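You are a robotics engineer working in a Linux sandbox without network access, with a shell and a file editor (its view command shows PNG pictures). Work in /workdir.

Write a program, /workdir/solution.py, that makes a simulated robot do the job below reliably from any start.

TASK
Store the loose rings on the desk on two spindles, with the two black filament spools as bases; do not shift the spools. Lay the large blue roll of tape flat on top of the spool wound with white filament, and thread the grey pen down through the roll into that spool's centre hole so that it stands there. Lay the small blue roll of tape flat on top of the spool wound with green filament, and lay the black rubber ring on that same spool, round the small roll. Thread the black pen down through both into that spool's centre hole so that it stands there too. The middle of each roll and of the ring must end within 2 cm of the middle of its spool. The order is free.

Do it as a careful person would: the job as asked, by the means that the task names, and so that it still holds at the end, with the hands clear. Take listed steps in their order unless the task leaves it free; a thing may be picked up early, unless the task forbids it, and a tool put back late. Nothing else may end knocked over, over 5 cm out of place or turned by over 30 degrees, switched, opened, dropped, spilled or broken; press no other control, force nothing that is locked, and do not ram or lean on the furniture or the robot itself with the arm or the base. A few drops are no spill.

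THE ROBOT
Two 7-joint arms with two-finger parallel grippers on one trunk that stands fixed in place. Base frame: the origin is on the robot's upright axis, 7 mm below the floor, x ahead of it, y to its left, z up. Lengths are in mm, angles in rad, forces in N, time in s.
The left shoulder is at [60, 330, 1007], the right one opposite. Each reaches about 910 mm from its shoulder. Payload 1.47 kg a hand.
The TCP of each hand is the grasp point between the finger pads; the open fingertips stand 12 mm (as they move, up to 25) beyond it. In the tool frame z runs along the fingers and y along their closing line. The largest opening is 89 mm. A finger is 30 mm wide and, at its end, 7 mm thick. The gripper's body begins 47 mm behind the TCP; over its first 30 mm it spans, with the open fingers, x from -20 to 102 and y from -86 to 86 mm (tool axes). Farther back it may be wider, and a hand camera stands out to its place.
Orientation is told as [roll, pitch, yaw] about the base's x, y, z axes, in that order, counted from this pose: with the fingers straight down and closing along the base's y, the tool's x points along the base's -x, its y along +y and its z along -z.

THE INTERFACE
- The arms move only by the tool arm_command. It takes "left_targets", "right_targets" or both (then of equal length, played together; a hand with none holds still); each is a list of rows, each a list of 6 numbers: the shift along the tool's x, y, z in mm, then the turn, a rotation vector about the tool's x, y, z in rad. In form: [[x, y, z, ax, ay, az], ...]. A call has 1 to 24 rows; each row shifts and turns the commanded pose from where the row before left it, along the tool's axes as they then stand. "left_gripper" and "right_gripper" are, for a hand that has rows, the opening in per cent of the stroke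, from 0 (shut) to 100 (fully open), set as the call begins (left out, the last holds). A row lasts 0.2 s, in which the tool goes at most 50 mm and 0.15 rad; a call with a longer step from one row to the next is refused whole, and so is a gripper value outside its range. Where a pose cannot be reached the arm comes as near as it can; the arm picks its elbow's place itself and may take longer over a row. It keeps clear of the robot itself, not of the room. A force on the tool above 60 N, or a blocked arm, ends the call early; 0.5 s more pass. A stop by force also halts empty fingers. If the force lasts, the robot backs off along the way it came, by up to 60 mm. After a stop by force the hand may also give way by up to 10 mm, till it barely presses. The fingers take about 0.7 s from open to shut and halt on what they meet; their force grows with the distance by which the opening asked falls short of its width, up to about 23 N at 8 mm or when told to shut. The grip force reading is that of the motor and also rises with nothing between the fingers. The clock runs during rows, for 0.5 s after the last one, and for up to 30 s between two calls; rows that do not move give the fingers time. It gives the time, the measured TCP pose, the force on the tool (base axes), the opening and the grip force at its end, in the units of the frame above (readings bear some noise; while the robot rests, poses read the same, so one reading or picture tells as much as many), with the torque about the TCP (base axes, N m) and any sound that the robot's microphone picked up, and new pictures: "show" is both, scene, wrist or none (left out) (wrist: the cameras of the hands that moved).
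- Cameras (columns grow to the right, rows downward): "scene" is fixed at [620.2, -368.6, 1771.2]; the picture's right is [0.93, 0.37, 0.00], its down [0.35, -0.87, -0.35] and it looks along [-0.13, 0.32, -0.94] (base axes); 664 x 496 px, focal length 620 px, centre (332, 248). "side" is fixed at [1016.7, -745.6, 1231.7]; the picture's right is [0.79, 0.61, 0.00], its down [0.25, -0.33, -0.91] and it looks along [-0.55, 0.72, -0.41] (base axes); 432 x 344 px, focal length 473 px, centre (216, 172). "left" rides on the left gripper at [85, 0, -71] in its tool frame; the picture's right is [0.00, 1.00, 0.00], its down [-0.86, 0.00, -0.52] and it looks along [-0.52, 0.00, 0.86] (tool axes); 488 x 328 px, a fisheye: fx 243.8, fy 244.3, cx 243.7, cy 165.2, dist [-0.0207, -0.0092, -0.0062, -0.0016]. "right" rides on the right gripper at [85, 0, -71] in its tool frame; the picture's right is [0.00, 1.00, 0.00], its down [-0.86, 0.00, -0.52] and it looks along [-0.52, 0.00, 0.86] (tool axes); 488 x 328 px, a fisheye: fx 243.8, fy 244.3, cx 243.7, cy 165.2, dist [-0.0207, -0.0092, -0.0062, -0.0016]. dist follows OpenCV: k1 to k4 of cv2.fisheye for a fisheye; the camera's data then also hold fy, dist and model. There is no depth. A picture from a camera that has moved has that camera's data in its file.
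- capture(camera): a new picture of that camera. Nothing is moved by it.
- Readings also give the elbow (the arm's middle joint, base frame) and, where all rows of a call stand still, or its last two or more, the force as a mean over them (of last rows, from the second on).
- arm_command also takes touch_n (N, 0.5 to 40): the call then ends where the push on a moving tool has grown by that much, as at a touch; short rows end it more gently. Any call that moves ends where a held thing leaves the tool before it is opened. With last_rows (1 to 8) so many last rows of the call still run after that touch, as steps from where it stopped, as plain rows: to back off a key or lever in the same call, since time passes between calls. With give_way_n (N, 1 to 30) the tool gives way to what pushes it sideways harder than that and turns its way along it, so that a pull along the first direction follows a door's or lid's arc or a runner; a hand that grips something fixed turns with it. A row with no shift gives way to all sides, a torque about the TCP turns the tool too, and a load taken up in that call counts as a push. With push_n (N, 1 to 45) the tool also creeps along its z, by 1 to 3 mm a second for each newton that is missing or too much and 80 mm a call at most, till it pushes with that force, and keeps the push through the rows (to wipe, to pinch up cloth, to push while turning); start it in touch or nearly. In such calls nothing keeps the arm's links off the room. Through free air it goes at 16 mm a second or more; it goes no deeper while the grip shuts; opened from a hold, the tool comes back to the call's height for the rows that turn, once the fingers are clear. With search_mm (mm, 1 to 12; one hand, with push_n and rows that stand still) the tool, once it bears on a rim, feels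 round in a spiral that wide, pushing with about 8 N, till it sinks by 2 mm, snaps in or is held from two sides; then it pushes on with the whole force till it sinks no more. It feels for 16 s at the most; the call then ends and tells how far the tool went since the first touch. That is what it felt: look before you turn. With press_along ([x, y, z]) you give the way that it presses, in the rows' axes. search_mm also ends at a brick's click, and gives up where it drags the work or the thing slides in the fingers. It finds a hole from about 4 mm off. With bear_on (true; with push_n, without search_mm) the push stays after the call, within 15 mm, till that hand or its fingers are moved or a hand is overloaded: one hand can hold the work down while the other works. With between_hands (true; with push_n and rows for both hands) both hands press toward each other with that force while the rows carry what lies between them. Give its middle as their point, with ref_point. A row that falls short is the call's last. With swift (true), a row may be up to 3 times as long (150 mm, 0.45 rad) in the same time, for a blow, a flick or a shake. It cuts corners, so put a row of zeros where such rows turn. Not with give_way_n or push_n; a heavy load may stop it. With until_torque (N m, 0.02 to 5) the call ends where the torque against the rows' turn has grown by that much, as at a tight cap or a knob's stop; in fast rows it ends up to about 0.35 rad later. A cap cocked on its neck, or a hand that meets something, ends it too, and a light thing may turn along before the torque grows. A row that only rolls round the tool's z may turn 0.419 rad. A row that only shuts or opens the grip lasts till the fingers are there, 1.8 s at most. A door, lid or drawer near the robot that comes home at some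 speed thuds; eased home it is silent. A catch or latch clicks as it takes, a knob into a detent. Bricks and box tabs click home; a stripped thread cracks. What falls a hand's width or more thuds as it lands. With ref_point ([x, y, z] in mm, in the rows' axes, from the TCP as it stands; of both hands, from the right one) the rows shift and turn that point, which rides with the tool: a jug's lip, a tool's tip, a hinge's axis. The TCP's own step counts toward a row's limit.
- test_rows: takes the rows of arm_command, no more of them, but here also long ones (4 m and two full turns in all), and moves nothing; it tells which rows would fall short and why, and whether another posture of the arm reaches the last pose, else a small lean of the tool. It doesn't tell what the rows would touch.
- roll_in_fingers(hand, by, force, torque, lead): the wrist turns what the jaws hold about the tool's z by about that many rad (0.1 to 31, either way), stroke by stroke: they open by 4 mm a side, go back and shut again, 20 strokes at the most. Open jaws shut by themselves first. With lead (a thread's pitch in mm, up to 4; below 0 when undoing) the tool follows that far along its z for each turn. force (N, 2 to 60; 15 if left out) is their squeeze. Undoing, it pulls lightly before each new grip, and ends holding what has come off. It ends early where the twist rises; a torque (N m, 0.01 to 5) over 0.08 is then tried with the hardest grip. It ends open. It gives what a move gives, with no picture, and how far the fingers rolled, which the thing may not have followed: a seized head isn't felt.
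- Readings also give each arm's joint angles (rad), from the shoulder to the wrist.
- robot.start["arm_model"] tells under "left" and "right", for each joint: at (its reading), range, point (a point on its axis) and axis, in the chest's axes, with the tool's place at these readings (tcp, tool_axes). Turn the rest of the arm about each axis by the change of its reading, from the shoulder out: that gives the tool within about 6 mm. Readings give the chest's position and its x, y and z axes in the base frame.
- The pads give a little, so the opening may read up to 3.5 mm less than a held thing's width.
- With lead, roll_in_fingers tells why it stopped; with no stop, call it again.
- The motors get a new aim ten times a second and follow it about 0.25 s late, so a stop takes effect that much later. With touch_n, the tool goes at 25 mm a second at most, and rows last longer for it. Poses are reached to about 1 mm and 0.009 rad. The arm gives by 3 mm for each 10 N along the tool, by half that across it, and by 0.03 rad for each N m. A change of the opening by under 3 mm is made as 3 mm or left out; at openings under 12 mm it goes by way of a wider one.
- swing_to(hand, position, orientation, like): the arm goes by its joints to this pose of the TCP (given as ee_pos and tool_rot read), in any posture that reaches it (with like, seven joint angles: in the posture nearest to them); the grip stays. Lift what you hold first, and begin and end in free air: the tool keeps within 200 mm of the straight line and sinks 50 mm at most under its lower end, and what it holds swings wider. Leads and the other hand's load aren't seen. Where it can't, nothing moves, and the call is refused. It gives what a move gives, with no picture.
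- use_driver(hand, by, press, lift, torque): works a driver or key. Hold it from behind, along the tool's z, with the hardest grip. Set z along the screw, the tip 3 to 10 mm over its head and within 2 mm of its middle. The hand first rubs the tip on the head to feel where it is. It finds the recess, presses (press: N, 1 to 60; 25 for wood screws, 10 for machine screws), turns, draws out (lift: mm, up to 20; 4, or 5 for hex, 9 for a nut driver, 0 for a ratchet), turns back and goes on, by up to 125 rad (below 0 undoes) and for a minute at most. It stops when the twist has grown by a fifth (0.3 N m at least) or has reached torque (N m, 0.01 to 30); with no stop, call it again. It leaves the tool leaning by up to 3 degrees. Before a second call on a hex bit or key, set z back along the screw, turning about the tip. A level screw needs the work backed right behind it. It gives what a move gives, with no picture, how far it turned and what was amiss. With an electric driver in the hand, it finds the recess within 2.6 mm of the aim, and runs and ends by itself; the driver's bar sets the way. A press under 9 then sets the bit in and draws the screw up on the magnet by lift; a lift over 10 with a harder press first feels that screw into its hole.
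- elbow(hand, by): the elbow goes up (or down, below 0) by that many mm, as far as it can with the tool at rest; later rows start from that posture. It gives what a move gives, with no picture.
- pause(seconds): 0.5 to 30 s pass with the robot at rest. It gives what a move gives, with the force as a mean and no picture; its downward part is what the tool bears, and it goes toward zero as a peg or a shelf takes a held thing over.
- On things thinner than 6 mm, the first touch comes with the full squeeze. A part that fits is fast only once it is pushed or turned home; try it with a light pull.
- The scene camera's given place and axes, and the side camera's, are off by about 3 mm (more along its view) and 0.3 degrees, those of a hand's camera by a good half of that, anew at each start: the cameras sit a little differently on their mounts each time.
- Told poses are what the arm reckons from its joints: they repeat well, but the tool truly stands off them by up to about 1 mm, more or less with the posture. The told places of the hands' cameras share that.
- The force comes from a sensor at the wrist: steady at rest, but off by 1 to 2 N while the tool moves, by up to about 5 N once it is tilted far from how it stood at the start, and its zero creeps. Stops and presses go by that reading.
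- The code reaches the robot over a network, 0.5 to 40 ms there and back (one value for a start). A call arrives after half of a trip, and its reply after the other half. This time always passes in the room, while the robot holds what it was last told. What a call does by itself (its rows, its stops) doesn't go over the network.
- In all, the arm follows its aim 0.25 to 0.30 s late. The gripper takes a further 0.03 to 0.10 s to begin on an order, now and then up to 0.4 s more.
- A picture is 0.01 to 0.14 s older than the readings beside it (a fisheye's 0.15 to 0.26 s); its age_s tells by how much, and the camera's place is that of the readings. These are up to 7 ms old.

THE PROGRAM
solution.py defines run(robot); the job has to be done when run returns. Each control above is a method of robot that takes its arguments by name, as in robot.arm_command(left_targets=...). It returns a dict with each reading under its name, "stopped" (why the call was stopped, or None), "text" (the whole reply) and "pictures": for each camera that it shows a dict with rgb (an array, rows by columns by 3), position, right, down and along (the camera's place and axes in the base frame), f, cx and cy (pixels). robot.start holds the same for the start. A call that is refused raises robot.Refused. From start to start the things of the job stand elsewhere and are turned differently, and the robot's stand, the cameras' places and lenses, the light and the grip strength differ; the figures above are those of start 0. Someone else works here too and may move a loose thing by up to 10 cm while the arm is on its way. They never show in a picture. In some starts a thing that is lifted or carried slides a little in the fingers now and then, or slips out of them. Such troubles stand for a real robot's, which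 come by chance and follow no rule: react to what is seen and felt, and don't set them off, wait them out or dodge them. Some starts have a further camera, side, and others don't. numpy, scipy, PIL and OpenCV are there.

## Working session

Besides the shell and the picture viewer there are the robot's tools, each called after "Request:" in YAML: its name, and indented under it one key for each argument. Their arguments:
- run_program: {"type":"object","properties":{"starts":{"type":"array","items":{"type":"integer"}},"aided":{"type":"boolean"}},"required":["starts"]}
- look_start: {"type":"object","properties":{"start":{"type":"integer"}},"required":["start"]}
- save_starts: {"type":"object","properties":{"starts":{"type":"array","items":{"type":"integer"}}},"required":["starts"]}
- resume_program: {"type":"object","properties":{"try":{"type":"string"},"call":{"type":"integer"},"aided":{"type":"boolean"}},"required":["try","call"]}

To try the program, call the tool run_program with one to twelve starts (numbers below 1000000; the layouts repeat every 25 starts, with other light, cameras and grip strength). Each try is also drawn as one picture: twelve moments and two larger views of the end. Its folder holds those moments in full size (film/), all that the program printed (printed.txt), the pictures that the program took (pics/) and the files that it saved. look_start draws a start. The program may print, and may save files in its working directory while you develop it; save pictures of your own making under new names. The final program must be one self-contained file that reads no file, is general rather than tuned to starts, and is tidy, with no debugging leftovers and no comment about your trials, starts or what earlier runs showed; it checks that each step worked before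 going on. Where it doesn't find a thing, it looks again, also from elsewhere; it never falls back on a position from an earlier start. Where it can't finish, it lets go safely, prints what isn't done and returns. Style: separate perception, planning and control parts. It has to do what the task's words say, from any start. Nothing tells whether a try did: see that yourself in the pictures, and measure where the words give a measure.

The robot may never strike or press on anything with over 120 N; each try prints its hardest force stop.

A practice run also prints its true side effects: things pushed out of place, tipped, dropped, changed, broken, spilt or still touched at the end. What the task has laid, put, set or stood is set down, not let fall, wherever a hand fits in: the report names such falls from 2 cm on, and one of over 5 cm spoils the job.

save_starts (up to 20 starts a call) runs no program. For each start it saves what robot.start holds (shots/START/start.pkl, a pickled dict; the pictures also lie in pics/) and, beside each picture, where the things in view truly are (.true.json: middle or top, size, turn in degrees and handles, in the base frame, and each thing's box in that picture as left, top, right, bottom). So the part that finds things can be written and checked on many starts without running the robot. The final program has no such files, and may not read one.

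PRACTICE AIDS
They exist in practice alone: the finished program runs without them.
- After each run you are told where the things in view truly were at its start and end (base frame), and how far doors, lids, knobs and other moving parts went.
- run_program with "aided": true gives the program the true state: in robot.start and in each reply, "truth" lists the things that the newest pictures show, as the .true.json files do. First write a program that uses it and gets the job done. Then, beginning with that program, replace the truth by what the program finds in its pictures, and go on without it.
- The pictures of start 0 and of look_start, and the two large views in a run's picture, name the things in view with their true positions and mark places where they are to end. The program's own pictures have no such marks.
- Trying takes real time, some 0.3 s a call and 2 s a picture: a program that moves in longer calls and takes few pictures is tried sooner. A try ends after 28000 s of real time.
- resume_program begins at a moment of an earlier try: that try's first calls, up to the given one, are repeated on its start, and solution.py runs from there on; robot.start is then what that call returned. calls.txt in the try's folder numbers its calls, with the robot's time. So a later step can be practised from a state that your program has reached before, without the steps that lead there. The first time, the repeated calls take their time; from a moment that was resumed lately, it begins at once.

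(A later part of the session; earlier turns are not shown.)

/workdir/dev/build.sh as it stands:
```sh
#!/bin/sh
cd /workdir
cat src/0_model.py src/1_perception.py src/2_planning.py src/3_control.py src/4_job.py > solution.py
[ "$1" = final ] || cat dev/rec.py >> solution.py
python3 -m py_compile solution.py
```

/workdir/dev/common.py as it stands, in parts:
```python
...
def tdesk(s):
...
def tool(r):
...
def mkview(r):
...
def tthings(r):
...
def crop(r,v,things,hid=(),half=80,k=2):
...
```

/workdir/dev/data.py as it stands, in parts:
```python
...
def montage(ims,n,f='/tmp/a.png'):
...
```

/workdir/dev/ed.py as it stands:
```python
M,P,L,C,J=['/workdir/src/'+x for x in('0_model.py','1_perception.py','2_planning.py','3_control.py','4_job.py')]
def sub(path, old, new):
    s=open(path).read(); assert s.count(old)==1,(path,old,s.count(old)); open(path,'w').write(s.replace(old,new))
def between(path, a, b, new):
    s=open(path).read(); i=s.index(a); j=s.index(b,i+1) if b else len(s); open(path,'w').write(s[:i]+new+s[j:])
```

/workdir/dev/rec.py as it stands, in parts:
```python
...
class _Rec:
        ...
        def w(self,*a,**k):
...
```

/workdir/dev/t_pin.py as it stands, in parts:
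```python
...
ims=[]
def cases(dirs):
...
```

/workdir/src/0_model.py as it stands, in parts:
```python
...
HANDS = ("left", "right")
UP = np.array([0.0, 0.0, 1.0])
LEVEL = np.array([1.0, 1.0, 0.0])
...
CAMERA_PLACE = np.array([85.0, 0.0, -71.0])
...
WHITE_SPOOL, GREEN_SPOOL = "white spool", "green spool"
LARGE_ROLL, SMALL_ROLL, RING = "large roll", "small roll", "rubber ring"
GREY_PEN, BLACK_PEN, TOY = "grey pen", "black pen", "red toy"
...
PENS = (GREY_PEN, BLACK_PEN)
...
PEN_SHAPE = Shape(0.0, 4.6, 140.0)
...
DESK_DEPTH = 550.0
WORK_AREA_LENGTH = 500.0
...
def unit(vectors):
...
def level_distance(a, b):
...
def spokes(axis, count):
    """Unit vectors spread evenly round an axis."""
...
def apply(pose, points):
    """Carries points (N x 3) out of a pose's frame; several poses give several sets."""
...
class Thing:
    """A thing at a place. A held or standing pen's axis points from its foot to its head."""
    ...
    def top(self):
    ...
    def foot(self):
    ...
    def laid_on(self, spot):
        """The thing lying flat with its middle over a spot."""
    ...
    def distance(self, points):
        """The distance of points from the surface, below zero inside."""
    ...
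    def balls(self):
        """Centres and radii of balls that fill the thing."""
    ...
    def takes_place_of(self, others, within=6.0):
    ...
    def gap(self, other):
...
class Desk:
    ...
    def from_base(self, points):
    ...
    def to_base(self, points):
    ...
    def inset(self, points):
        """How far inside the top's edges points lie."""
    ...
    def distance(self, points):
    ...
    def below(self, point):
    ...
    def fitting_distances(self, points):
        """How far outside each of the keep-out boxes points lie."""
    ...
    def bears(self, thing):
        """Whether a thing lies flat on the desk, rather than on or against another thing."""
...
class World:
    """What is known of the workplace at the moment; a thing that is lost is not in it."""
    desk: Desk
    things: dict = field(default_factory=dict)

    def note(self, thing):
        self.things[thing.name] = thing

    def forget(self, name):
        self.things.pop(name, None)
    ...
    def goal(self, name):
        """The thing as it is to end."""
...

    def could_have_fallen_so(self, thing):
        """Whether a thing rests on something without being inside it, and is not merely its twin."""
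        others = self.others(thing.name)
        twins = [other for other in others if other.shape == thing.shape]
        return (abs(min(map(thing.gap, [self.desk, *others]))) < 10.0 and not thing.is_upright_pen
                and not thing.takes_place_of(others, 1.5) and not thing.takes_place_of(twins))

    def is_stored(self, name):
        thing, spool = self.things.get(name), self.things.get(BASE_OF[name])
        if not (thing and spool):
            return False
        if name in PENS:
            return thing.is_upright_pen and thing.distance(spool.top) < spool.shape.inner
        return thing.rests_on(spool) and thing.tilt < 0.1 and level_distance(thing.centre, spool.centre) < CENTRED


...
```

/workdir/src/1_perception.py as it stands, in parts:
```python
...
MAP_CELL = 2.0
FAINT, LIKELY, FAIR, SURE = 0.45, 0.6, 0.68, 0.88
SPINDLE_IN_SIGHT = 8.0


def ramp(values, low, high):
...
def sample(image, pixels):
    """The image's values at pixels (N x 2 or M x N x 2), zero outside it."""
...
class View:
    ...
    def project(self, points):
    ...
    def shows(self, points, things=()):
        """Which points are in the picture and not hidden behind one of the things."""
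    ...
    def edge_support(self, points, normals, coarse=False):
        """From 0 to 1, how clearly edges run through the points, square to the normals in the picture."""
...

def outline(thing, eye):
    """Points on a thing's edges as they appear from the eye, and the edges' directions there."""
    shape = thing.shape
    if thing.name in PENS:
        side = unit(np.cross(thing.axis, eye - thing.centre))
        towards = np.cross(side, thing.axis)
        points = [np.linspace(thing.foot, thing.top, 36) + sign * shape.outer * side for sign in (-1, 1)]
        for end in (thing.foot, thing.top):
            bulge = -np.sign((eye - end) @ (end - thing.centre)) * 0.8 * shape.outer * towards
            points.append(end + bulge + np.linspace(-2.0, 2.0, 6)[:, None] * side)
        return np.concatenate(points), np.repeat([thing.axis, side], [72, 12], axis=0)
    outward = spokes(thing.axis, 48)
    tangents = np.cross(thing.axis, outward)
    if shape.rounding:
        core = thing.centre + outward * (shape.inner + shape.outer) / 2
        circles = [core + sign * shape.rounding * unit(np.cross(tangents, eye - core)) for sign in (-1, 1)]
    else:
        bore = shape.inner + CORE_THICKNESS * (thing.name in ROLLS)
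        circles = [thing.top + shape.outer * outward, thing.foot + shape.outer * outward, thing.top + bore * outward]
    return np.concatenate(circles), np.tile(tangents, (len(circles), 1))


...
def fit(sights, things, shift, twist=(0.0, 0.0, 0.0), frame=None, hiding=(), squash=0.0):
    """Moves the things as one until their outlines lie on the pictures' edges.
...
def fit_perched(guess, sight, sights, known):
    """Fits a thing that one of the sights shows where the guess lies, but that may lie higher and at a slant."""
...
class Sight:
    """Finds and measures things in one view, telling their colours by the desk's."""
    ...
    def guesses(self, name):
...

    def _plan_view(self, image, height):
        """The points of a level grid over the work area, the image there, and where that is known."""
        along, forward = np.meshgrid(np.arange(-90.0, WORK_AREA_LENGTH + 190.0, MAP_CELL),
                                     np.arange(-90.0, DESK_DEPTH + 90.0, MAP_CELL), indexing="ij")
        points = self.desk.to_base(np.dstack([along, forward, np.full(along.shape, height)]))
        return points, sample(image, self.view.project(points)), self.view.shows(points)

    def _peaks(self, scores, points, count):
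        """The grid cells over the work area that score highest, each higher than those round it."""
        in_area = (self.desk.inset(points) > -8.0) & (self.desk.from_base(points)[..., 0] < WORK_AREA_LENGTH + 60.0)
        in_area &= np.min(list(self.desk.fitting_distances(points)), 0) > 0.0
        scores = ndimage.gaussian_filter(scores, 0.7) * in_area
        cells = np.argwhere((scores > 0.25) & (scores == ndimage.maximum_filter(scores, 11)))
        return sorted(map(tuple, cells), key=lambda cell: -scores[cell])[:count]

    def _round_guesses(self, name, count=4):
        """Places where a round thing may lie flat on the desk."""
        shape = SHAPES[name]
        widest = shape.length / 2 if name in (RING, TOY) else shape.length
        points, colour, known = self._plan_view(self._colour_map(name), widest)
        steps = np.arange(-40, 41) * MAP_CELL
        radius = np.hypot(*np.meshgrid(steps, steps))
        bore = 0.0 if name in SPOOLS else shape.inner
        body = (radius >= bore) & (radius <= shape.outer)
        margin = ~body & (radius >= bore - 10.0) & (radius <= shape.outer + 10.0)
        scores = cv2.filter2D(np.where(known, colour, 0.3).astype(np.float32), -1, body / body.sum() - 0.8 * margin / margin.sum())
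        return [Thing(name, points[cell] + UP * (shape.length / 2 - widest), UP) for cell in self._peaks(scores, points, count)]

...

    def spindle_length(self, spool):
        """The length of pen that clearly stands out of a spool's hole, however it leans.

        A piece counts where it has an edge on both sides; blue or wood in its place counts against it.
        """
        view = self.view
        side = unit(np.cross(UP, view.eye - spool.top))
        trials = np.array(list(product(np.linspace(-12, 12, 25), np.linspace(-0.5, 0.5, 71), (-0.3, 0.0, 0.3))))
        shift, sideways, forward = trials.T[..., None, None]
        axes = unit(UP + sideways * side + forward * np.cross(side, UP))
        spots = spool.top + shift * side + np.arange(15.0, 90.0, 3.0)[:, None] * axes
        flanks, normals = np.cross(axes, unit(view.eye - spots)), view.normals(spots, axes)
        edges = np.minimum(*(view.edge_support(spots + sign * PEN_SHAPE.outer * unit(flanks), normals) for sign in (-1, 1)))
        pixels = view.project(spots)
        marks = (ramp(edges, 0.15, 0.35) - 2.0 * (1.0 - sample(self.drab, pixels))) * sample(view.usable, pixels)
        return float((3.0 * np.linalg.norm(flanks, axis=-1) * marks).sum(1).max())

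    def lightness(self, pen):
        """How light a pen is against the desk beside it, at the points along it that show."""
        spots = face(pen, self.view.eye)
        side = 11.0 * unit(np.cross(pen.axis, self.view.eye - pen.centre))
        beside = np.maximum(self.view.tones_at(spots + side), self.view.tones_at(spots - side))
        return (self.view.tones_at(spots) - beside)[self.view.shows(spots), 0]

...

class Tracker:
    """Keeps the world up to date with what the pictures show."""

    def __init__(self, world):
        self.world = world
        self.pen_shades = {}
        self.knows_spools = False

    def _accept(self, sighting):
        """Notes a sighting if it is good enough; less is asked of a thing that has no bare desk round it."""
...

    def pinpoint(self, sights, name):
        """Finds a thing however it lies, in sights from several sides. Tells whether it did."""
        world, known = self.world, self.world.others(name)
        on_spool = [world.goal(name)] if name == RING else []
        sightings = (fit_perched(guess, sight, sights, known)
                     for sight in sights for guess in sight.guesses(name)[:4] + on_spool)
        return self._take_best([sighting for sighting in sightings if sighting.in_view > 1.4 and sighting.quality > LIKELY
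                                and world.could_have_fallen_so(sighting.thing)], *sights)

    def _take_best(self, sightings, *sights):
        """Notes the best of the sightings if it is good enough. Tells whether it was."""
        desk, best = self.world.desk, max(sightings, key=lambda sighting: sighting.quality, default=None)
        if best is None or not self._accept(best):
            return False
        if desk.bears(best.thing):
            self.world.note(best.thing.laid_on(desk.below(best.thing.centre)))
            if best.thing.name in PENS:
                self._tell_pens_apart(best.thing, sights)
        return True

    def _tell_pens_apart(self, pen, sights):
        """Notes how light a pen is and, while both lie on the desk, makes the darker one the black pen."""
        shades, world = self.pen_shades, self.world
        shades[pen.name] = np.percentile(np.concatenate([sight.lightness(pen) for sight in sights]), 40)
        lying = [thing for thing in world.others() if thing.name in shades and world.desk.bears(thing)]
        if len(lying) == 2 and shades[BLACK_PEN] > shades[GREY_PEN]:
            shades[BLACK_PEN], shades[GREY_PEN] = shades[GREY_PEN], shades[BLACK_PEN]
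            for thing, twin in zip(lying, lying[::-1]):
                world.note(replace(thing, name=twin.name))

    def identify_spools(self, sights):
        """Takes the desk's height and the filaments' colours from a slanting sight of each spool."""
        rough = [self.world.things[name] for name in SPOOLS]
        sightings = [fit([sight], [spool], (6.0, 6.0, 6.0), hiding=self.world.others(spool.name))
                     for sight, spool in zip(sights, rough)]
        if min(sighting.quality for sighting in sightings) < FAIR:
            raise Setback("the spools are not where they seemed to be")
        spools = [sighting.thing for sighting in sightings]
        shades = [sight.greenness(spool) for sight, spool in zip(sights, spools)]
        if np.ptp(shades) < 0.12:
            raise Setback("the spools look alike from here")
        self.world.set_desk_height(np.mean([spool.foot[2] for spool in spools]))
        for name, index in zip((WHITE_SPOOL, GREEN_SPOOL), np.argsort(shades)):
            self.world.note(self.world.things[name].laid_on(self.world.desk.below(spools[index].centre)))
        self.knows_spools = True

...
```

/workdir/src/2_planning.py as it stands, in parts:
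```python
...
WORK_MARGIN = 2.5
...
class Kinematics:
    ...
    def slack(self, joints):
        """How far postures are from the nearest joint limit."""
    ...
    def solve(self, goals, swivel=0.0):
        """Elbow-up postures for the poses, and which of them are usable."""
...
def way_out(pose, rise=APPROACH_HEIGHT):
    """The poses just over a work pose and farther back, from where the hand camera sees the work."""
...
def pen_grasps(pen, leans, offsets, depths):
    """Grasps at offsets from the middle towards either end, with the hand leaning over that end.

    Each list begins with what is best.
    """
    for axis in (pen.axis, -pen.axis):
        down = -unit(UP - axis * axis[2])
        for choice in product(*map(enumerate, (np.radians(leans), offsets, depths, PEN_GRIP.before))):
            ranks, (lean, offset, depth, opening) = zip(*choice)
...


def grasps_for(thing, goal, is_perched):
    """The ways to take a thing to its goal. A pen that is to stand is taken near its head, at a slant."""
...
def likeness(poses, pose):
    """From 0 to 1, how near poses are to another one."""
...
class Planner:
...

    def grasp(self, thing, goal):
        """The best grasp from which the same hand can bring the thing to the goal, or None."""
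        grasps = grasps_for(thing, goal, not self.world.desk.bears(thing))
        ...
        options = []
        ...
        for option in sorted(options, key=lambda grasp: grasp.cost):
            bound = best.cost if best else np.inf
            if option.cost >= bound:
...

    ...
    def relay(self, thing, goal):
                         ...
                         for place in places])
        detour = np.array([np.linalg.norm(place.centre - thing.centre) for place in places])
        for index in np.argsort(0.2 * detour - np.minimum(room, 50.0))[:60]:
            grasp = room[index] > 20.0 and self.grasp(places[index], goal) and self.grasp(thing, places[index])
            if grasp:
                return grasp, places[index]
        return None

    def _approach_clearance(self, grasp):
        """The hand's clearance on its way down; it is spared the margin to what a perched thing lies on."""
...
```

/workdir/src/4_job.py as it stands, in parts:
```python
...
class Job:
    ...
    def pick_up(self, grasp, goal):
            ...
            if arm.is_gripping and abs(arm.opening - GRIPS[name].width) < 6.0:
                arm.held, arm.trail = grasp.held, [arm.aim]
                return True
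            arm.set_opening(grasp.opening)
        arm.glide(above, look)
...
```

View /tmp/a.png

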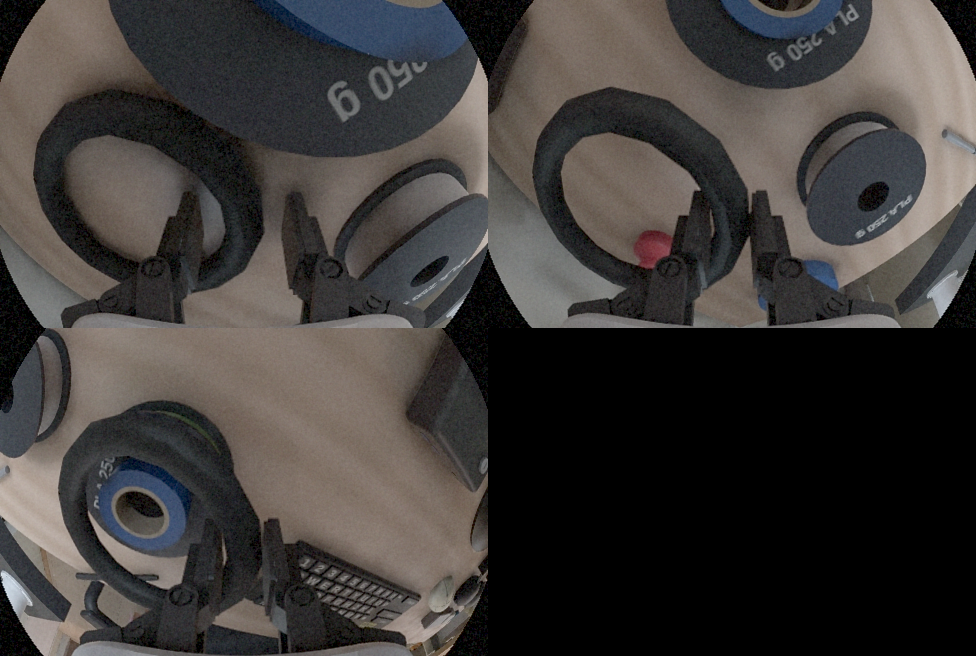

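```bash
cd /workdir && cp -r src /tmp/src_bak28 && python3 - <<'E'
exec(open('dev/ed.py').read())
between(M,'    def could_have_fallen_so','    def is_stored','''    def surface(self, spots):
        """Spots on the desk, each raised onto the flat thing that covers it."""
        heights = [np.where(thing.distance(spots * LEVEL + thing.centre * UP) < 0.0, thing.top[2], self.desk.height)
                   for thing in self.others(RING, TOY, *PENS)]
        return spots * LEVEL + UP * np.max(heights, 0)[..., None]

    def could_have_fallen_so(self, thing):
        """Whether a thing's middle is over what it touches, and it is neither inside another nor merely its twin."""
        others = self.others(thing.name)
        twins = [other for other in others if other.shape == thing.shape]
        centres, radii = thing.balls()
        contacts = centres[np.min([support.distance(centres) for support in (self.desk, *others)], 0) < radii + 8.0]
        is_borne = len(contacts) > 0 and ((contacts - thing.centre) @ spokes(UP, 16).T).max(0).min() > -12.0
        return is_borne and not thing.takes_place_of(others, 1.5) and not thing.takes_place_of(twins)

''')
sub(M,'a thing that is lost is not in it','a thing that is held or lost is not in it')
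sub(P,'''    def _plan_view(self, image, height):
        """The points of a level grid over the work area, the image there, and where that is known."""
        along, forward = np.meshgrid(np.arange(-90.0, WORK_AREA_LENGTH + 190.0, MAP_CELL),
                                     np.arange(-90.0, DESK_DEPTH + 90.0, MAP_CELL), indexing="ij")
        points = self.desk.to_base(np.dstack([along, forward, np.full(along.shape, height)]))
        return points, sample(image, self.view.project(points)), self.view.shows(points)

    def _peaks(self, scores, points, count):
        """The grid cells over the work area that score highest, each higher than those round it."""
        in_area = (self.desk.inset(points) > -8.0) & (self.desk.from_base(points)[..., 0] < WORK_AREA_LENGTH + 60.0)
        in_area &= np.min(list(self.desk.fitting_distances(points)), 0) > 0.0
        scores = ndimage.gaussian_filter(scores, 0.7) * in_area
        cells = np.argwhere((scores > 0.25) & (scores == ndimage.maximum_filter(scores, 11)))
        return sorted(map(tuple, cells), key=lambda cell: -scores[cell])[:count]
''','''    def _plan_view(self, image, height):
        """The points of a level map, the image there, and where that is known."""
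        points = map_points(self.desk, height)
        return points, sample(image, self.view.project(points)), self.view.shows(points)
''')
sub(P,'''def outline(thing, eye):''','''def map_points(desk, height):
    """The points of a level grid over the work area and its surroundings."""
    along, forward = np.meshgrid(np.arange(-90.0, WORK_AREA_LENGTH + 190.0, MAP_CELL),
                                 np.arange(-90.0, DESK_DEPTH + 90.0, MAP_CELL), indexing="ij")
    return desk.to_base(np.dstack([along, forward, np.full(along.shape, height)]))


def peaks(desk, scores, points, count):
    """The cells of a map, over the work area, that score highest, each higher than those round it."""
    in_area = (desk.inset(points) > -8.0) & (desk.from_base(points)[..., 0] < WORK_AREA_LENGTH + 60.0)
    in_area &= np.min(list(desk.fitting_distances(points)), 0) > 0.0
    scores = ndimage.gaussian_filter(scores, 0.7) * in_area
    cells = np.argwhere((scores > 0.25) & (scores == ndimage.maximum_filter(scores, 11)))
    return sorted(map(tuple, cells), key=lambda cell: -scores[cell])[:count]


def outline(thing, eye):''')
s=open(P).read().replace('self._peaks(','peaks(self.desk, '); open(P,'w').write(s)
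between(P,'    def spindle_length','    def lightness','''    def _pen_marks(self, spots, axes):
        """How much pen shows per mm at spots on these axes.

        A piece counts where it has an edge on both sides; blue or wood in its place counts against it.
        """
        view = self.view
        flanks, normals = np.cross(axes, unit(view.eye - spots)), view.normals(spots, axes)
        edges = np.minimum(*(view.edge_support(spots + sign * PEN_SHAPE.outer * unit(flanks), normals) for sign in (-1, 1)))
        pixels = view.project(spots)
        marks = (ramp(edges, 0.15, 0.35) - 2.0 * (1.0 - sample(self.drab, pixels))) * sample(view.usable, pixels)
        return marks * np.linalg.norm(flanks, axis=-1)

    def standing_pen_scores(self, feet):
        """For each point of a map, how much speaks for a pen that stands on its end there."""
        return np.mean([self._pen_marks(feet + UP * height, UP) for height in np.linspace(10.0, 130.0, 9)], 0)

    def spindle_length(self, spool):
        """The length of pen that clearly stands out of a spool's hole, however it leans."""
        side = unit(np.cross(UP, self.view.eye - spool.top))
        trials = np.array(list(product(np.linspace(-12, 12, 25), np.linspace(-0.5, 0.5, 71), (-0.3, 0.0, 0.3))))
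        shift, sideways, forward = trials.T[..., None, None]
        axes = unit(UP + sideways * side + forward * np.cross(side, UP))
        spots = spool.top + shift * side + np.arange(15.0, 90.0, 3.0)[:, None] * axes
        return 3.0 * float(self._pen_marks(spots, axes).sum(1).max())

''')
between(P,'    def pinpoint','    def identify_spools','''    def pinpoint(self, sights, name):
        """Finds a thing however it lies or stands, in sights from several sides. Tells whether it did."""
        world, known = self.world, self.world.others(name)
        on_spool = [world.goal(name)] if name == RING else []
        sightings = [fit_perched(guess, sight, sights, known)
                     for sight in sights for guess in sight.guesses(name)[:4] + on_spool]
        if name in PENS:
            sightings += [fit(sights, [guess], (1.5, 1.5, 1.0), hiding=known) for guess in self._standing_guesses(sights, name)]
        return self._take_best([sighting for sighting in sightings if sighting.in_view > 1.4 and sighting.quality > LIKELY
                                and world.could_have_fallen_so(sighting.thing)], *sights)

    def _standing_guesses(self, sights, name):
        """Places where a pen may have landed on its end."""
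        desk = self.world.desk
        feet = self.world.surface(map_points(desk, 0.0))
        scores = sum(sight.standing_pen_scores(feet) for sight in sights)
        return [Thing(name, feet[cell] + UP * PEN_SHAPE.length / 2, UP) for cell in peaks(desk, scores, feet, 4)]

    def _take_best(self, sightings, *sights):
        """Notes the best of the sightings if it is good enough. Tells whether it was."""
        desk = self.world.desk
        best = max((sighting for sighting in sightings if not self._is_missing_twin(sighting.thing, sights)),
                   key=lambda sighting: sighting.quality, default=None)
        if best is None or not self._accept(best):
            return False
        if desk.bears(best.thing):
            self.world.note(best.thing.laid_on(desk.below(best.thing.centre)))
            if best.thing.name in PENS:
                self._tell_pens_apart(best.thing, sights)
        return True

    def _is_missing_twin(self, thing, sights):
        """Whether what lies on the desk has the shade of the other pen, while that one's place is not known."""
        if thing.name not in PENS or any(other.name in PENS for other in self.world.others(thing.name)):
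            return False
        return self.world.desk.bears(thing) and (shade(thing, sights) < BLACK_SHADE) != (thing.name == BLACK_PEN)

    def _tell_pens_apart(self, pen, sights):
        """Notes how light a pen is and, while both lie on the desk, makes the darker one the black pen."""
        shades, world = self.pen_shades, self.world
        shades[pen.name] = shade(pen, sights)
        lying = [thing for thing in world.others() if thing.name in shades and world.desk.bears(thing)]
        if len(lying) == 2 and shades[BLACK_PEN] > shades[GREY_PEN]:
            shades[BLACK_PEN], shades[GREY_PEN] = shades[GREY_PEN], shades[BLACK_PEN]
            for thing, twin in zip(lying, lying[::-1]):
                world.note(replace(thing, name=twin.name))

''')
sub(P,'''class Tracker:''','''def shade(pen, sights):
    """How light a pen is against the desk."""
    values = np.concatenate([sight.lightness(pen) for sight in sights])
    return np.percentile(values, 40) if len(values) else 0.0


class Tracker:''')
sub(P,'SPINDLE_IN_SIGHT = 8.0\n','SPINDLE_IN_SIGHT = 8.0\nBLACK_SHADE = -0.42\n')
sub(J,'''                arm.held, arm.trail = grasp.held, [arm.aim]
''','''                arm.held, arm.trail = grasp.held, [arm.aim]
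                self.world.forget(name)
''')
sub(L,'''        detour = np.array([np.linalg.norm(place.centre - thing.centre) for place in places])
        for index in np.argsort(0.2 * detour - np.minimum(room, 50.0))[:60]:
''','''        detour = np.array([np.linalg.norm(place.centre - thing.centre) for place in places])
        if not any(self._approach_clearance(grasp) >= WORK_MARGIN for grasp in self._grasps_in_reach(thing, places[0])):
            return None
        for index in np.argsort(0.2 * detour - np.minimum(room, 50.0))[:60]:
''')
between(L,'    def grasp(self, thing, goal):','            bound = best.cost','''    def _grasps_in_reach(self, thing, goal):
        """The grasps that a hand can get to, the easiest first."""
        grasps = grasps_for(thing, goal, not self.world.desk.bears(thing))
        poses = np.array([grasp.pose for grasp in grasps])
        options = []
        for hand, swivel in product(HANDS, (0.0, 0.5, -0.5) if thing.name in PENS else (0.0,)):
            arm = self.arms[hand]
            at_work, work_usable = arm.kinematics.solve(poses, swivel)
            at_look, look_usable = arm.kinematics.solve(way_out(poses)[1], swivel)
            strain = 4.0 * np.clip(0.35 - arm.kinematics.slack(at_work), 0.0, None) + abs(swivel)
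            strain += 0.08 * np.abs(at_look - arm.posture).sum(1)
            strain += sum(3.0 * likeness(poses, failed.pose) for failed in self.failed if failed.hand == hand)
            options += [replace(grasps[i], hand=hand, posture=at_look[i], cost=grasps[i].cost + strain[i])
                        for i in np.flatnonzero(work_usable & look_usable)]
        return sorted(options, key=lambda grasp: grasp.cost)

    def grasp(self, thing, goal):
        """The best grasp from which the same hand can bring the thing to the goal, or None."""
        best = None
        for option in self._grasps_in_reach(thing, goal):
''')
sub(L,'''    Each list begins with what is best.
    """
    for axis in (pen.axis, -pen.axis):
        down = -unit(UP - axis * axis[2])
''','''    A pen that stands on its end is taken by its head, from any side. Each list begins with what is best.
    """
    if pen.tilt < 0.15:
        sides = product([pen.axis * np.sign(pen.axis[2])], spokes(pen.axis, 8))
    else:
        sides = product((pen.axis, -pen.axis), [-unit(UP - pen.axis * pen.axis[2])])
    for axis, down in sides:
''')
E
dev/build.sh && export OMP_NUM_THREADS=1 && time python3 dev/t_pin.py runs/027_start56
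```

```text
56 47 small roll h10 [ 0. 19.] [ 1.  1. -0.] 1.00/2/v4.3 1.00/2/v4.2 1.00/2/v4.3
56 176 black pen h41 [-2. 85.] [0. 2. 2.] 0.96/3/v3.0 0.96/3/v3.0 0.96/3/v3.0 0.96/3/v3.0 0.96/3/v3.0
56 219 black pen h70 [  0. 140.] [0. 1. 0.] 0.99/1/v3.0 0.99/1/v3.0 0.99/1/v3.0
56 230 black pen h70 [  0. 140.] [-60. -86. -65.] 0.79/124/v1.8 0.72/195/v1.8 0.61/78/v1.6
56 251 black pen h70 [  0. 140.] [0. 1. 0.] 1.00/2/v2.9 1.00/2/v2.9 1.00/2/v2.9 1.00/2/v2.9
56 260 black pen h70 [  0. 140.] [0. 1. 0.] 0.99/1/v3.0 0.99/1/v3.0 0.99/1/v3.0 0.98/1/v3.0 0.61/355/v2.0
56 270 black pen h70 [  0. 140.] False 
56 313 black pen h70 [  0. 140.] [0. 2. 1.] 0.97/2/v2.9 0.97/2/v2.9 0.97/2/v2.9
56 324 black pen h70 [  0. 140.] False 
56 333 black pen h70 [  0. 140.] [-0.  2.  1.] 0.99/2/v2.4 0.98/2/v2.5 0.85/304/v2.0
56 342 black pen h70 [  0. 140.] False 
56 352 black pen h70 [  0. 140.] [-0.  1.  0.] 0.97/1/v3.0
56 395 black pen h70 [  0. 140.] [0. 2. 1.] 0.87/2/v1.9
56 404 grey pen h5 [0. 9.] [ 1.  2. -0.] 0.96/2/v3.0 0.96/2/v3.0 0.96/2/v3.0
56 413 grey pen h5 [0. 9.] False 
56 422 grey pen h5 [0. 9.] [ 1.  0. -0.] 0.96/1/v2.8 0.96/1/v2.8 0.96/1/v2.8 0.96/1/v2.8 0.96/1/v2.8
56 431 grey pen h5 [0. 9.] False 
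56 487 grey pen h70 [  0. 140.] [178. -64. -65.] 0.70/227/v2.9
56 496 grey pen h70 [  0. 140.] [-123.   29.   -8.] 0.86/126/v2.1 0.86/127/v2.1 0.86/214/v3.0 0.83/131/v1.9 0.79/272/v1.6
56 517 grey pen h70 [  0. 140.] False 
real	2m8.965s
user	2m10.332s
sys	0m2.866s
```

View /tmp/a.png

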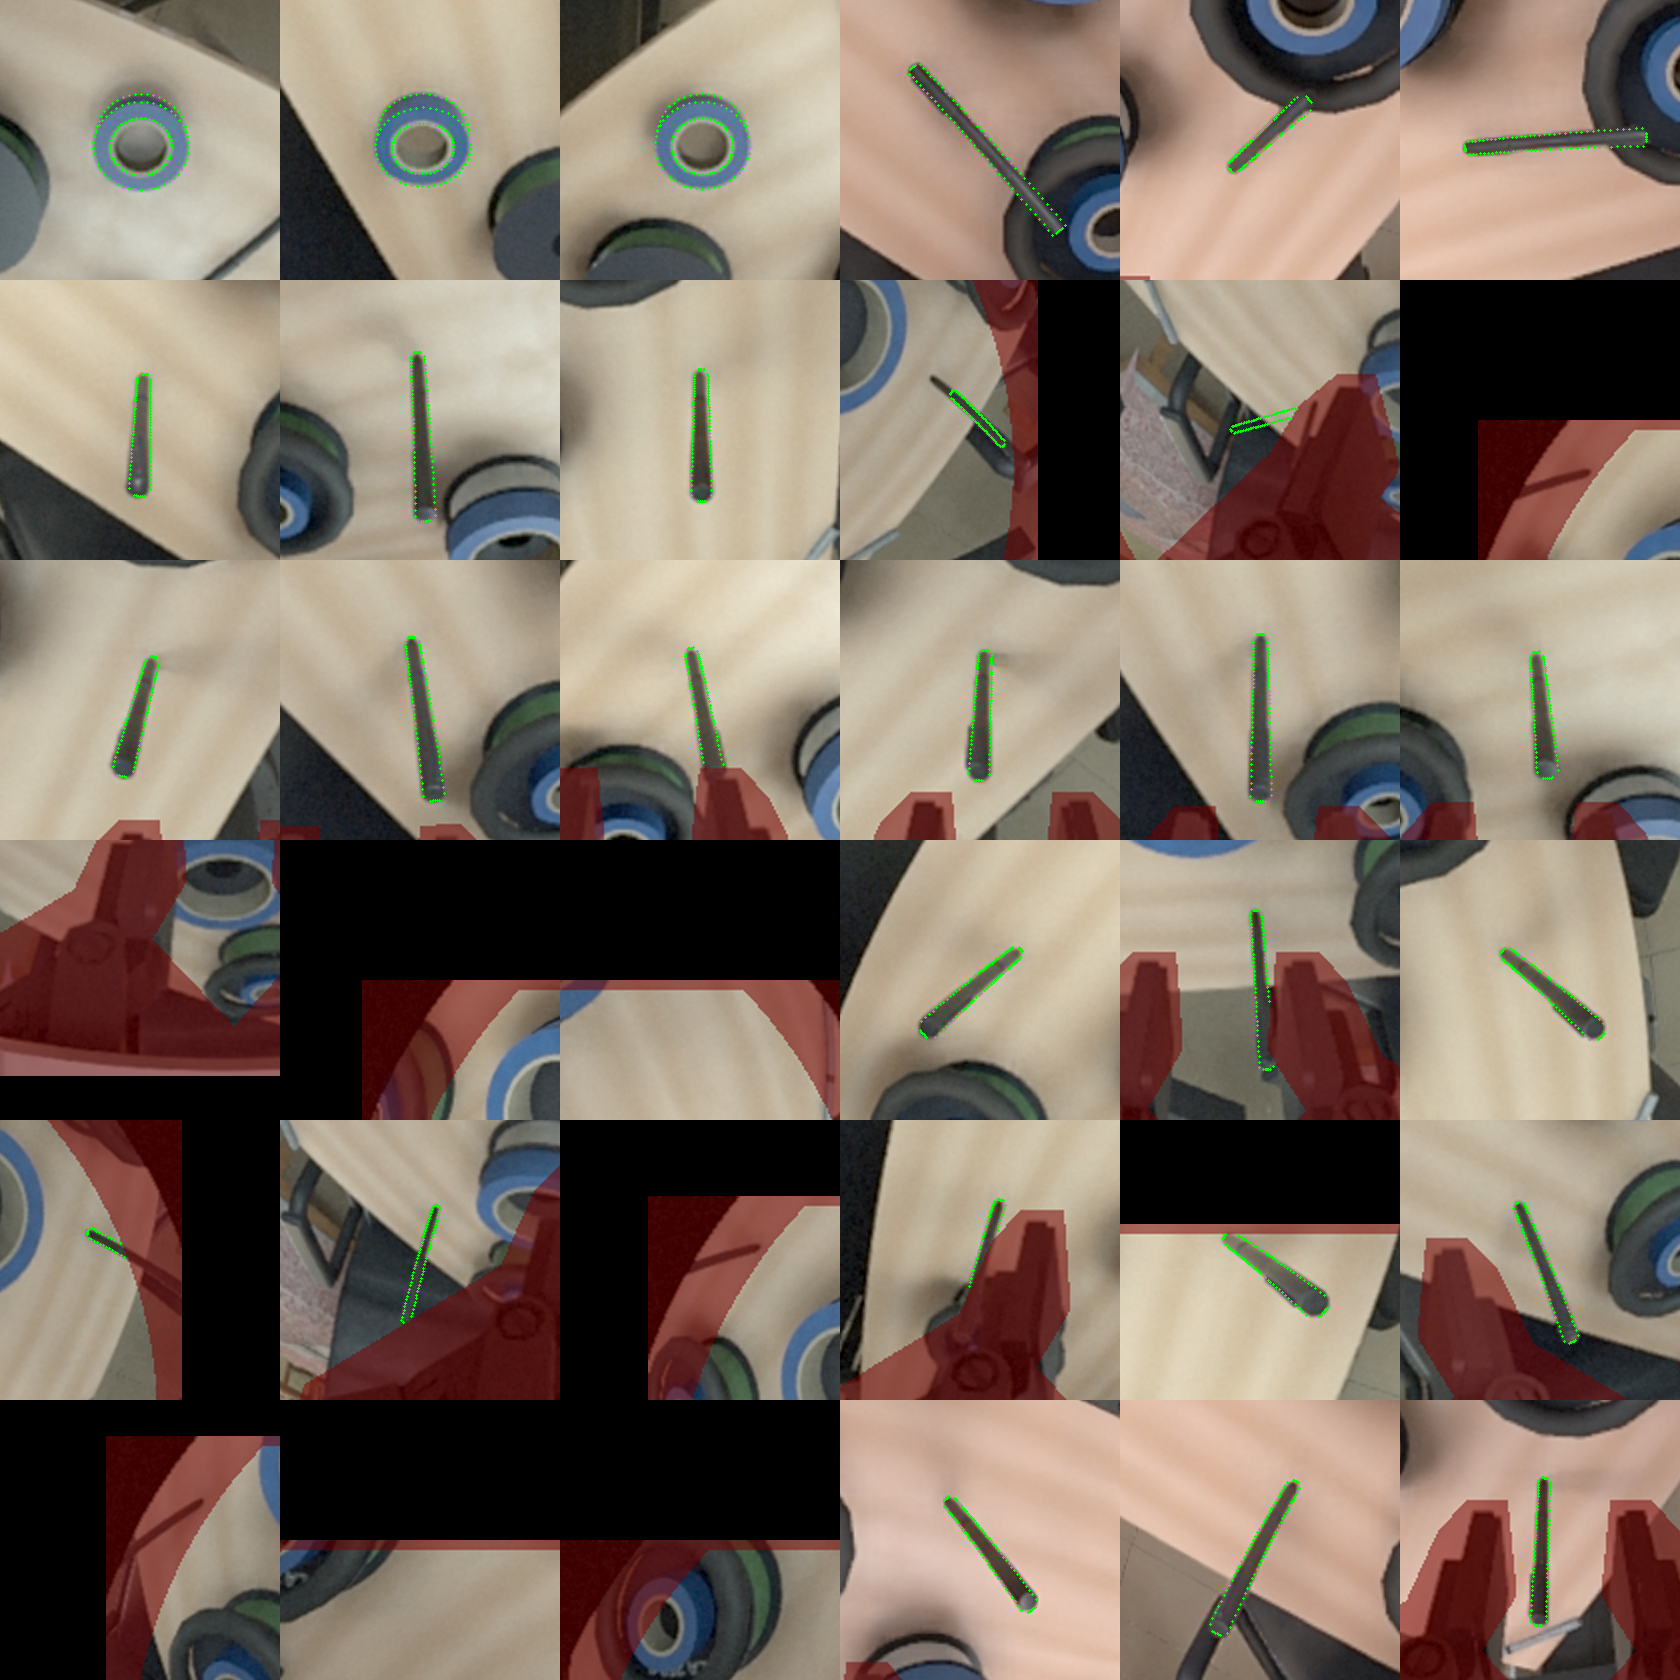

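```bash
cd /workdir && cat > dev/t_pin2.py <<'E'
# all sightings of the multi-view searches, true and phantom
import sys; sys.path.insert(0,'/workdir/dev')
from t_pin import *
out=[]
for n,g in cases(sys.argv[2:]):
    r=g[-1]; T=tthings(r); d=tdesk(r['s']); d.corner[2]=T[WHITE_SPOOL].foot[2]
    S=[Sight(mkview(x),d) for x in g]; w=World(d,{m:t for m,t in T.items() if m!=n}); K=Tracker(w); got=[]
    K._take_best=lambda ss,*a:got.extend(ss)
    aim=np.mean([apply(tool(x),(CAMERA_PLACE+310*np.array([-np.sin(.35),0,np.cos(.35)]))[None])[0] for x in g],0)
    K.pinpoint(S,n); got.sort(key=lambda s:-s.quality); seen=[]; o=[]
    for x in got:
        if any(np.linalg.norm(x.thing.centre-c)<6 for c in seen): continue
        seen.append(x.thing.centre); e=np.linalg.norm(x.thing.centre-T[n].centre)
        o.append('%s%.2f/e%.0f/v%.1f/d%.0f/t%.0f'%('*'*int(e>12),x.quality,e,x.in_view,level_distance(aim,x.thing.centre),np.degrees(x.thing.tilt)))
        if e>12 and x.quality>.69: ims+=[crop(a,y.view,[x.thing],w.others(n),60,2) for a,y in zip(g,S)]
    print(r['s'],r['i'],n,'D%.0f'%level_distance(aim,T[n].centre),*o[:4],flush=True)
if ims: montage(ims[:36],6,sys.argv[1])
E
export OMP_NUM_THREADS=1; ls -d runs/02[3-7]_* | tr '\n' ' '; (python3 dev/t_pin2.py /tmp/a.png runs/027_start56 old > /tmp/o1 & python3 dev/t_pin2.py /tmp/b.png runs/027_start5[0-47] > /tmp/o2; wait); cat /tmp/o1 /tmp/o2
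```

```text
runs/023_start27 runs/023_start28 runs/023_start30 runs/023_start31 runs/023_start32 runs/023_start33 runs/023_start34 runs/023_start35 runs/024_start50 runs/024_start51 runs/024_start52 runs/024_start53 runs/024_start54 runs/024_start55 runs/025_start53 runs/026_start53 runs/027_start50 runs/027_start51 runs/027_start52 runs/027_start54 runs/027_start56 runs/027_start57 56 47 small roll D4 1.00/e2/v4.3/d5/t3
56 176 black pen D15 0.96/e3/v3.0/d17/t55
56 219 black pen D11 0.99/e1/v3.0/d11/t0
56 230 black pen D342 *0.79/e124/v1.8/d442/t64 *0.72/e195/v1.8/d516/t29 *0.61/e78/v1.6/d391/t87
56 251 black pen D37 1.00/e2/v2.9/d39/t0
56 260 black pen D10 0.99/e1/v3.0/d11/t0 *0.61/e355/v2.0/d338/t61
56 270 black pen D342
56 313 black pen D113 0.97/e2/v2.9/d111/t0
56 324 black pen D342
56 333 black pen D150 0.99/e2/v2.4/d148/t0 *0.85/e304/v2.0/d442/t78
56 342 black pen D326
56 352 black pen D109 0.97/e1/v3.0/d109/t0
56 395 black pen D220 0.87/e2/v1.9/d220/t0
56 404 grey pen D71 0.96/e2/v3.0/d70/t89
56 413 grey pen D386
56 422 grey pen D123 0.96/e1/v2.8/d122/t90 *0.85/e245/v1.5/d161/t34
56 431 grey pen D492
56 487 grey pen D33 *0.70/e227/v2.9/d206/t40
56 496 grey pen D411 *0.86/e126/v2.1/d291/t78 *0.86/e214/v3.0/d518/t79 *0.83/e131/v1.9/d294/t76 *0.79/e272/v1.6/d285/t50
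56 517 grey pen D203
27 152 rubber ring D67 0.85/e1/v3.4/d66/t30
30 68 black pen D31 0.91/e1/v3.0/d32/t89
30 135 rubber ring D47 0.66/e1/v3.3/d47/t32
31 67 black pen D32 0.87/e2/v3.0/d32/t89 *0.75/e40/v1.9/d46/t53
31 119 rubber ring D38 0.84/e2/v3.1/d37/t34
33 111 black pen D128 0.92/e7/v2.7/d133/t63
33 143 large roll D27 1.00/e2/v3.9/d27/t1
35 40 grey pen D22 0.88/e3/v3.0/d22/t89 *0.66/e314/v1.5/d305/t52
35 72 black pen D9 0.69/e3/v3.0/d8/t89
50 46 small roll D2 0.99/e1/v4.3/d2/t0
50 113 rubber ring D4 1.00/e2/v3.4/d4/t1
50 166 rubber ring D5 1.00/e1/v3.4/d5/t0
50 240 large roll D3 1.00/e2/v4.1/d2/t1
50 285 large roll D1 1.00/e2/v4.1/d2/t1
50 353 black pen D70 0.83/e1/v2.6/d70/t90 *0.73/e18/v1.5/d68/t75 0.67/e7/v2.6/d69/t83
50 425 grey pen D6 0.91/e2/v3.0/d6/t90 *0.67/e483/v2.0/d489/t77
51 47 small roll D4 0.99/e1/v4.2/d4/t21 *0.87/e260/v2.7/d263/t39
51 113 rubber ring D20 0.81/e1/v3.4/d21/t31
51 180 large roll D6 1.00/e1/v4.1/d7/t23
51 305 grey pen D69 0.93/e2/v3.0/d70/t89 *0.82/e155/v1.8/d88/t27 *0.76/e53/v1.6/d78/t18 *0.62/e256/v1.5/d213/t0
52 106 large roll D4 1.00/e1/v4.1/d3/t1
52 149 large roll D0 1.00/e2/v4.1/d2/t2 *0.68/e240/v1.9/d240/t17
52 192 large roll D2 1.00/e0/v4.1/d2/t1
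52 271 black pen D70 *0.85/e173/v1.5/d235/t39 0.73/e2/v2.8/d70/t90
52 348 grey pen D69 0.82/e2/v3.0/d68/t89 *0.65/e183/v1.7/d164/t27
54 105 large roll D11 0.90/e1/v4.2/d12/t29
54 206 grey pen D69 0.89/e1/v3.0/d69/t89
57 19 grey pen D244 0.98/e3/v1.8/d244/t90
57 28 grey pen D52 0.96/e2/v3.0/d51/t90
57 66 small roll D2 0.99/e1/v3.8/d2/t4 *0.81/e315/v3.1/d314/t35
57 164 large roll D1 1.00/e1/v4.1/d2/t7
57 266 grey pen D3 0.91/e1/v3.0/d2/t89 *0.64/e146/v1.5/d137/t31
```

View /tmp/a.png

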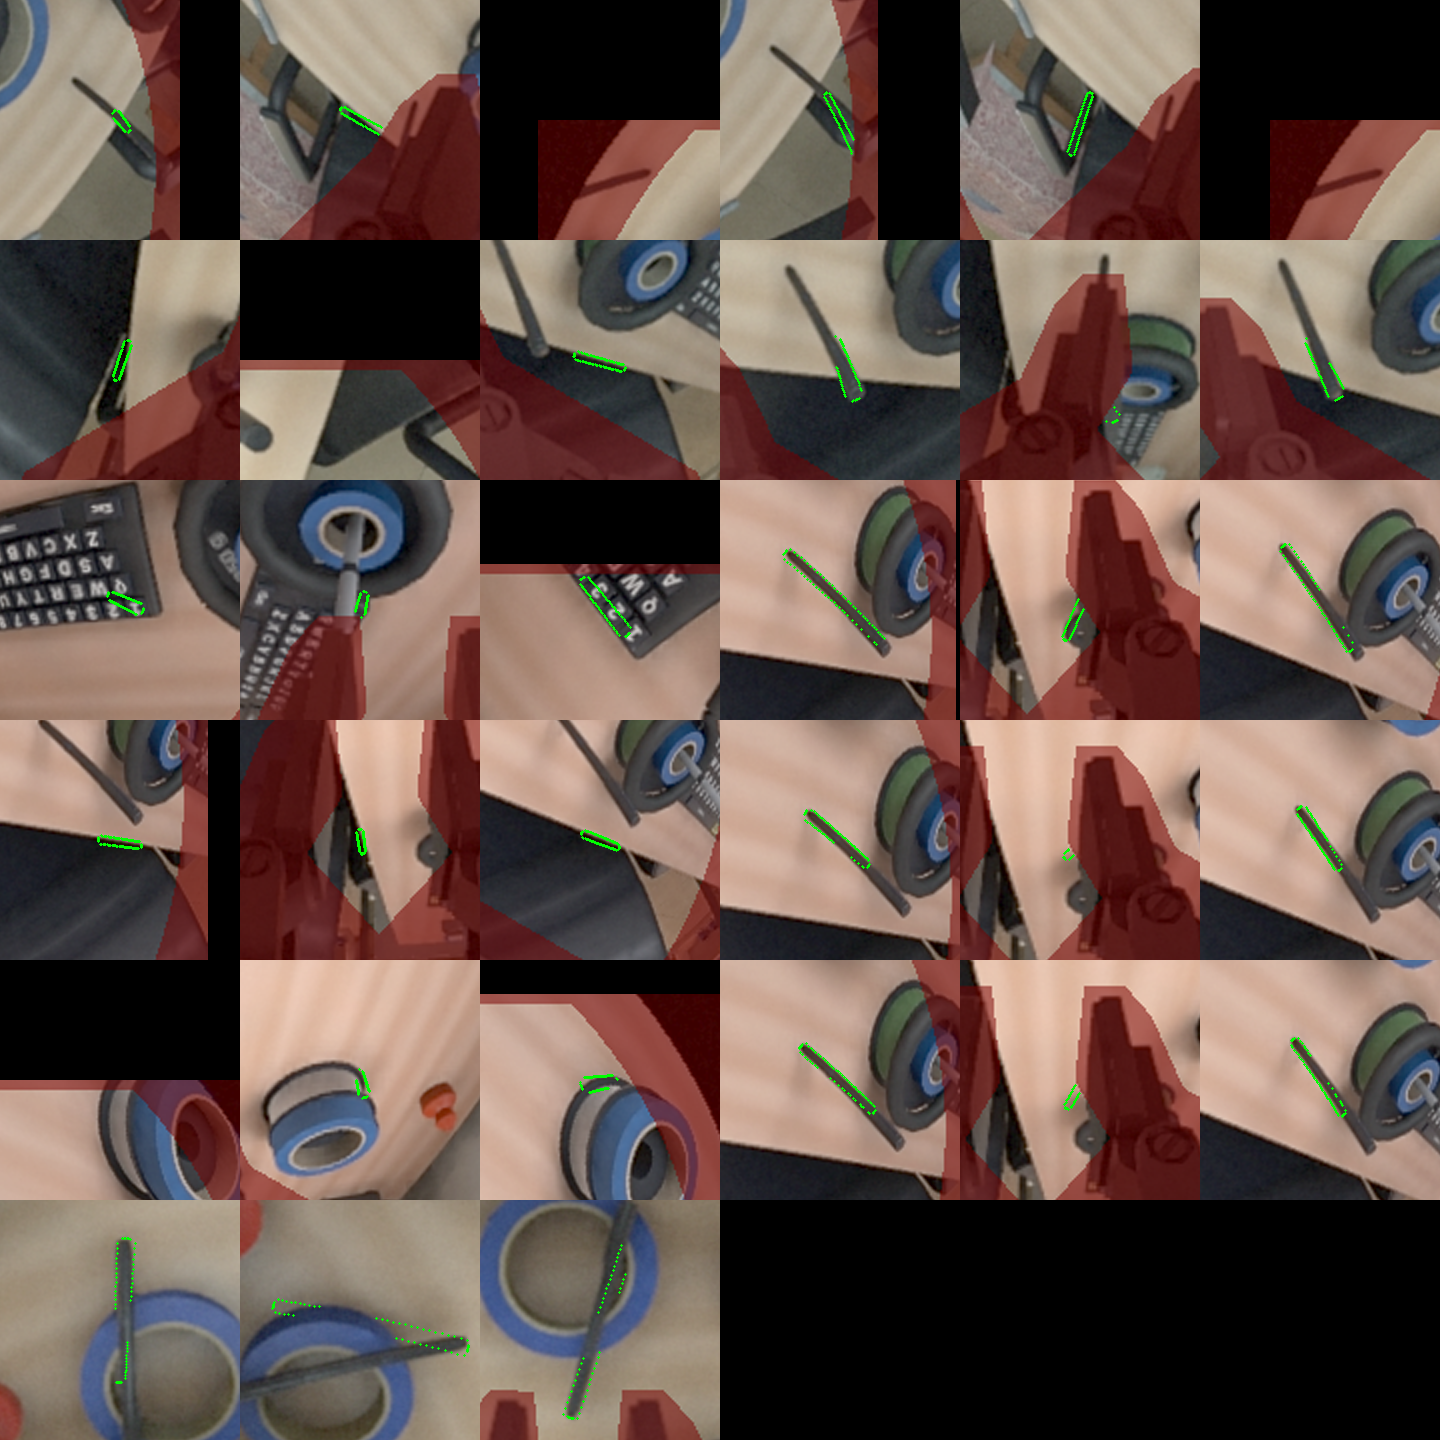

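```bash
cd /workdir && python3 - <<'E'
exec(open('dev/ed.py').read())
sub(M,'''        return is_borne and not thing.takes_place_of(others, 1.5) and not thing.takes_place_of(twins)
''','''        is_sunk = thing.gap(self.desk) < -8.0 or thing.takes_place_of(others, 1.5)
        return is_borne and not is_sunk and not thing.takes_place_of(twins)
''')
sub(M,'it is neither inside another nor merely its twin','it is neither sunk in that nor merely its twin')
E
export OMP_NUM_THREADS=1; (python3 dev/t_pin2.py /tmp/a.png runs/027_start56 old runs/024_start5[0-2] > /tmp/o1 & python3 dev/t_pin2.py /tmp/b.png runs/027_start5[0-47] runs/024_start5[3-5] > /tmp/o2; wait); cat /tmp/o1 /tmp/o2 | grep -E '\*|v[12]\.[0-4]|v1| 0\.[67]|D[0-9]+$'
```

```text
56 230 black pen D342 *0.61/e78/v1.6/d391/t87
56 270 black pen D342
56 324 black pen D342
56 333 black pen D150 0.99/e2/v2.4/d148/t0
56 342 black pen D326
56 395 black pen D220 0.87/e2/v1.9/d220/t0
56 413 grey pen D386
56 422 grey pen D123 0.96/e1/v2.8/d122/t90 *0.85/e245/v1.5/d161/t34
56 431 grey pen D492
56 487 grey pen D33
56 496 grey pen D411 *0.86/e126/v2.1/d291/t78 *0.83/e131/v1.9/d294/t76 *0.78/e118/v2.0/d325/t88 *0.62/e212/v2.2/d550/t0
56 517 grey pen D203
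30 135 rubber ring D47 0.66/e1/v3.3/d47/t32
35 72 black pen D9 0.69/e3/v3.0/d8/t89
51 46 small roll D1 0.98/e1/v4.3/d1/t2 *0.92/e331/v2.7/d331/t34
51 166 black pen D69 0.79/e1/v3.0/d70/t90
51 239 black pen D233
51 248 black pen D70 *0.79/e23/v1.7/d73/t69 0.77/e3/v3.0/d68/t90 *0.63/e30/v2.0/d80/t76
52 86 rubber ring D368
52 95 rubber ring D323
52 104 rubber ring D204 0.74/e3/v2.2/d205/t33
50 353 black pen D70 0.83/e1/v2.6/d70/t90 *0.73/e18/v1.5/d68/t75 0.67/e7/v2.6/d69/t83
51 47 small roll D4 0.99/e1/v4.2/d4/t21 *0.87/e260/v2.7/d263/t39
51 305 grey pen D69 0.93/e2/v3.0/d70/t89 *0.62/e256/v1.5/d213/t0
52 149 large roll D0 1.00/e2/v4.1/d2/t2 *0.68/e240/v1.9/d240/t17
52 271 black pen D70 0.73/e2/v2.8/d70/t90
52 348 grey pen D69 0.82/e2/v3.0/d68/t89 *0.65/e183/v1.7/d164/t27
57 19 grey pen D244 0.98/e3/v1.8/d244/t90
55 234 grey pen D2 0.95/e1/v3.0/d1/t89 *0.79/e106/v2.8/d82/t25
```

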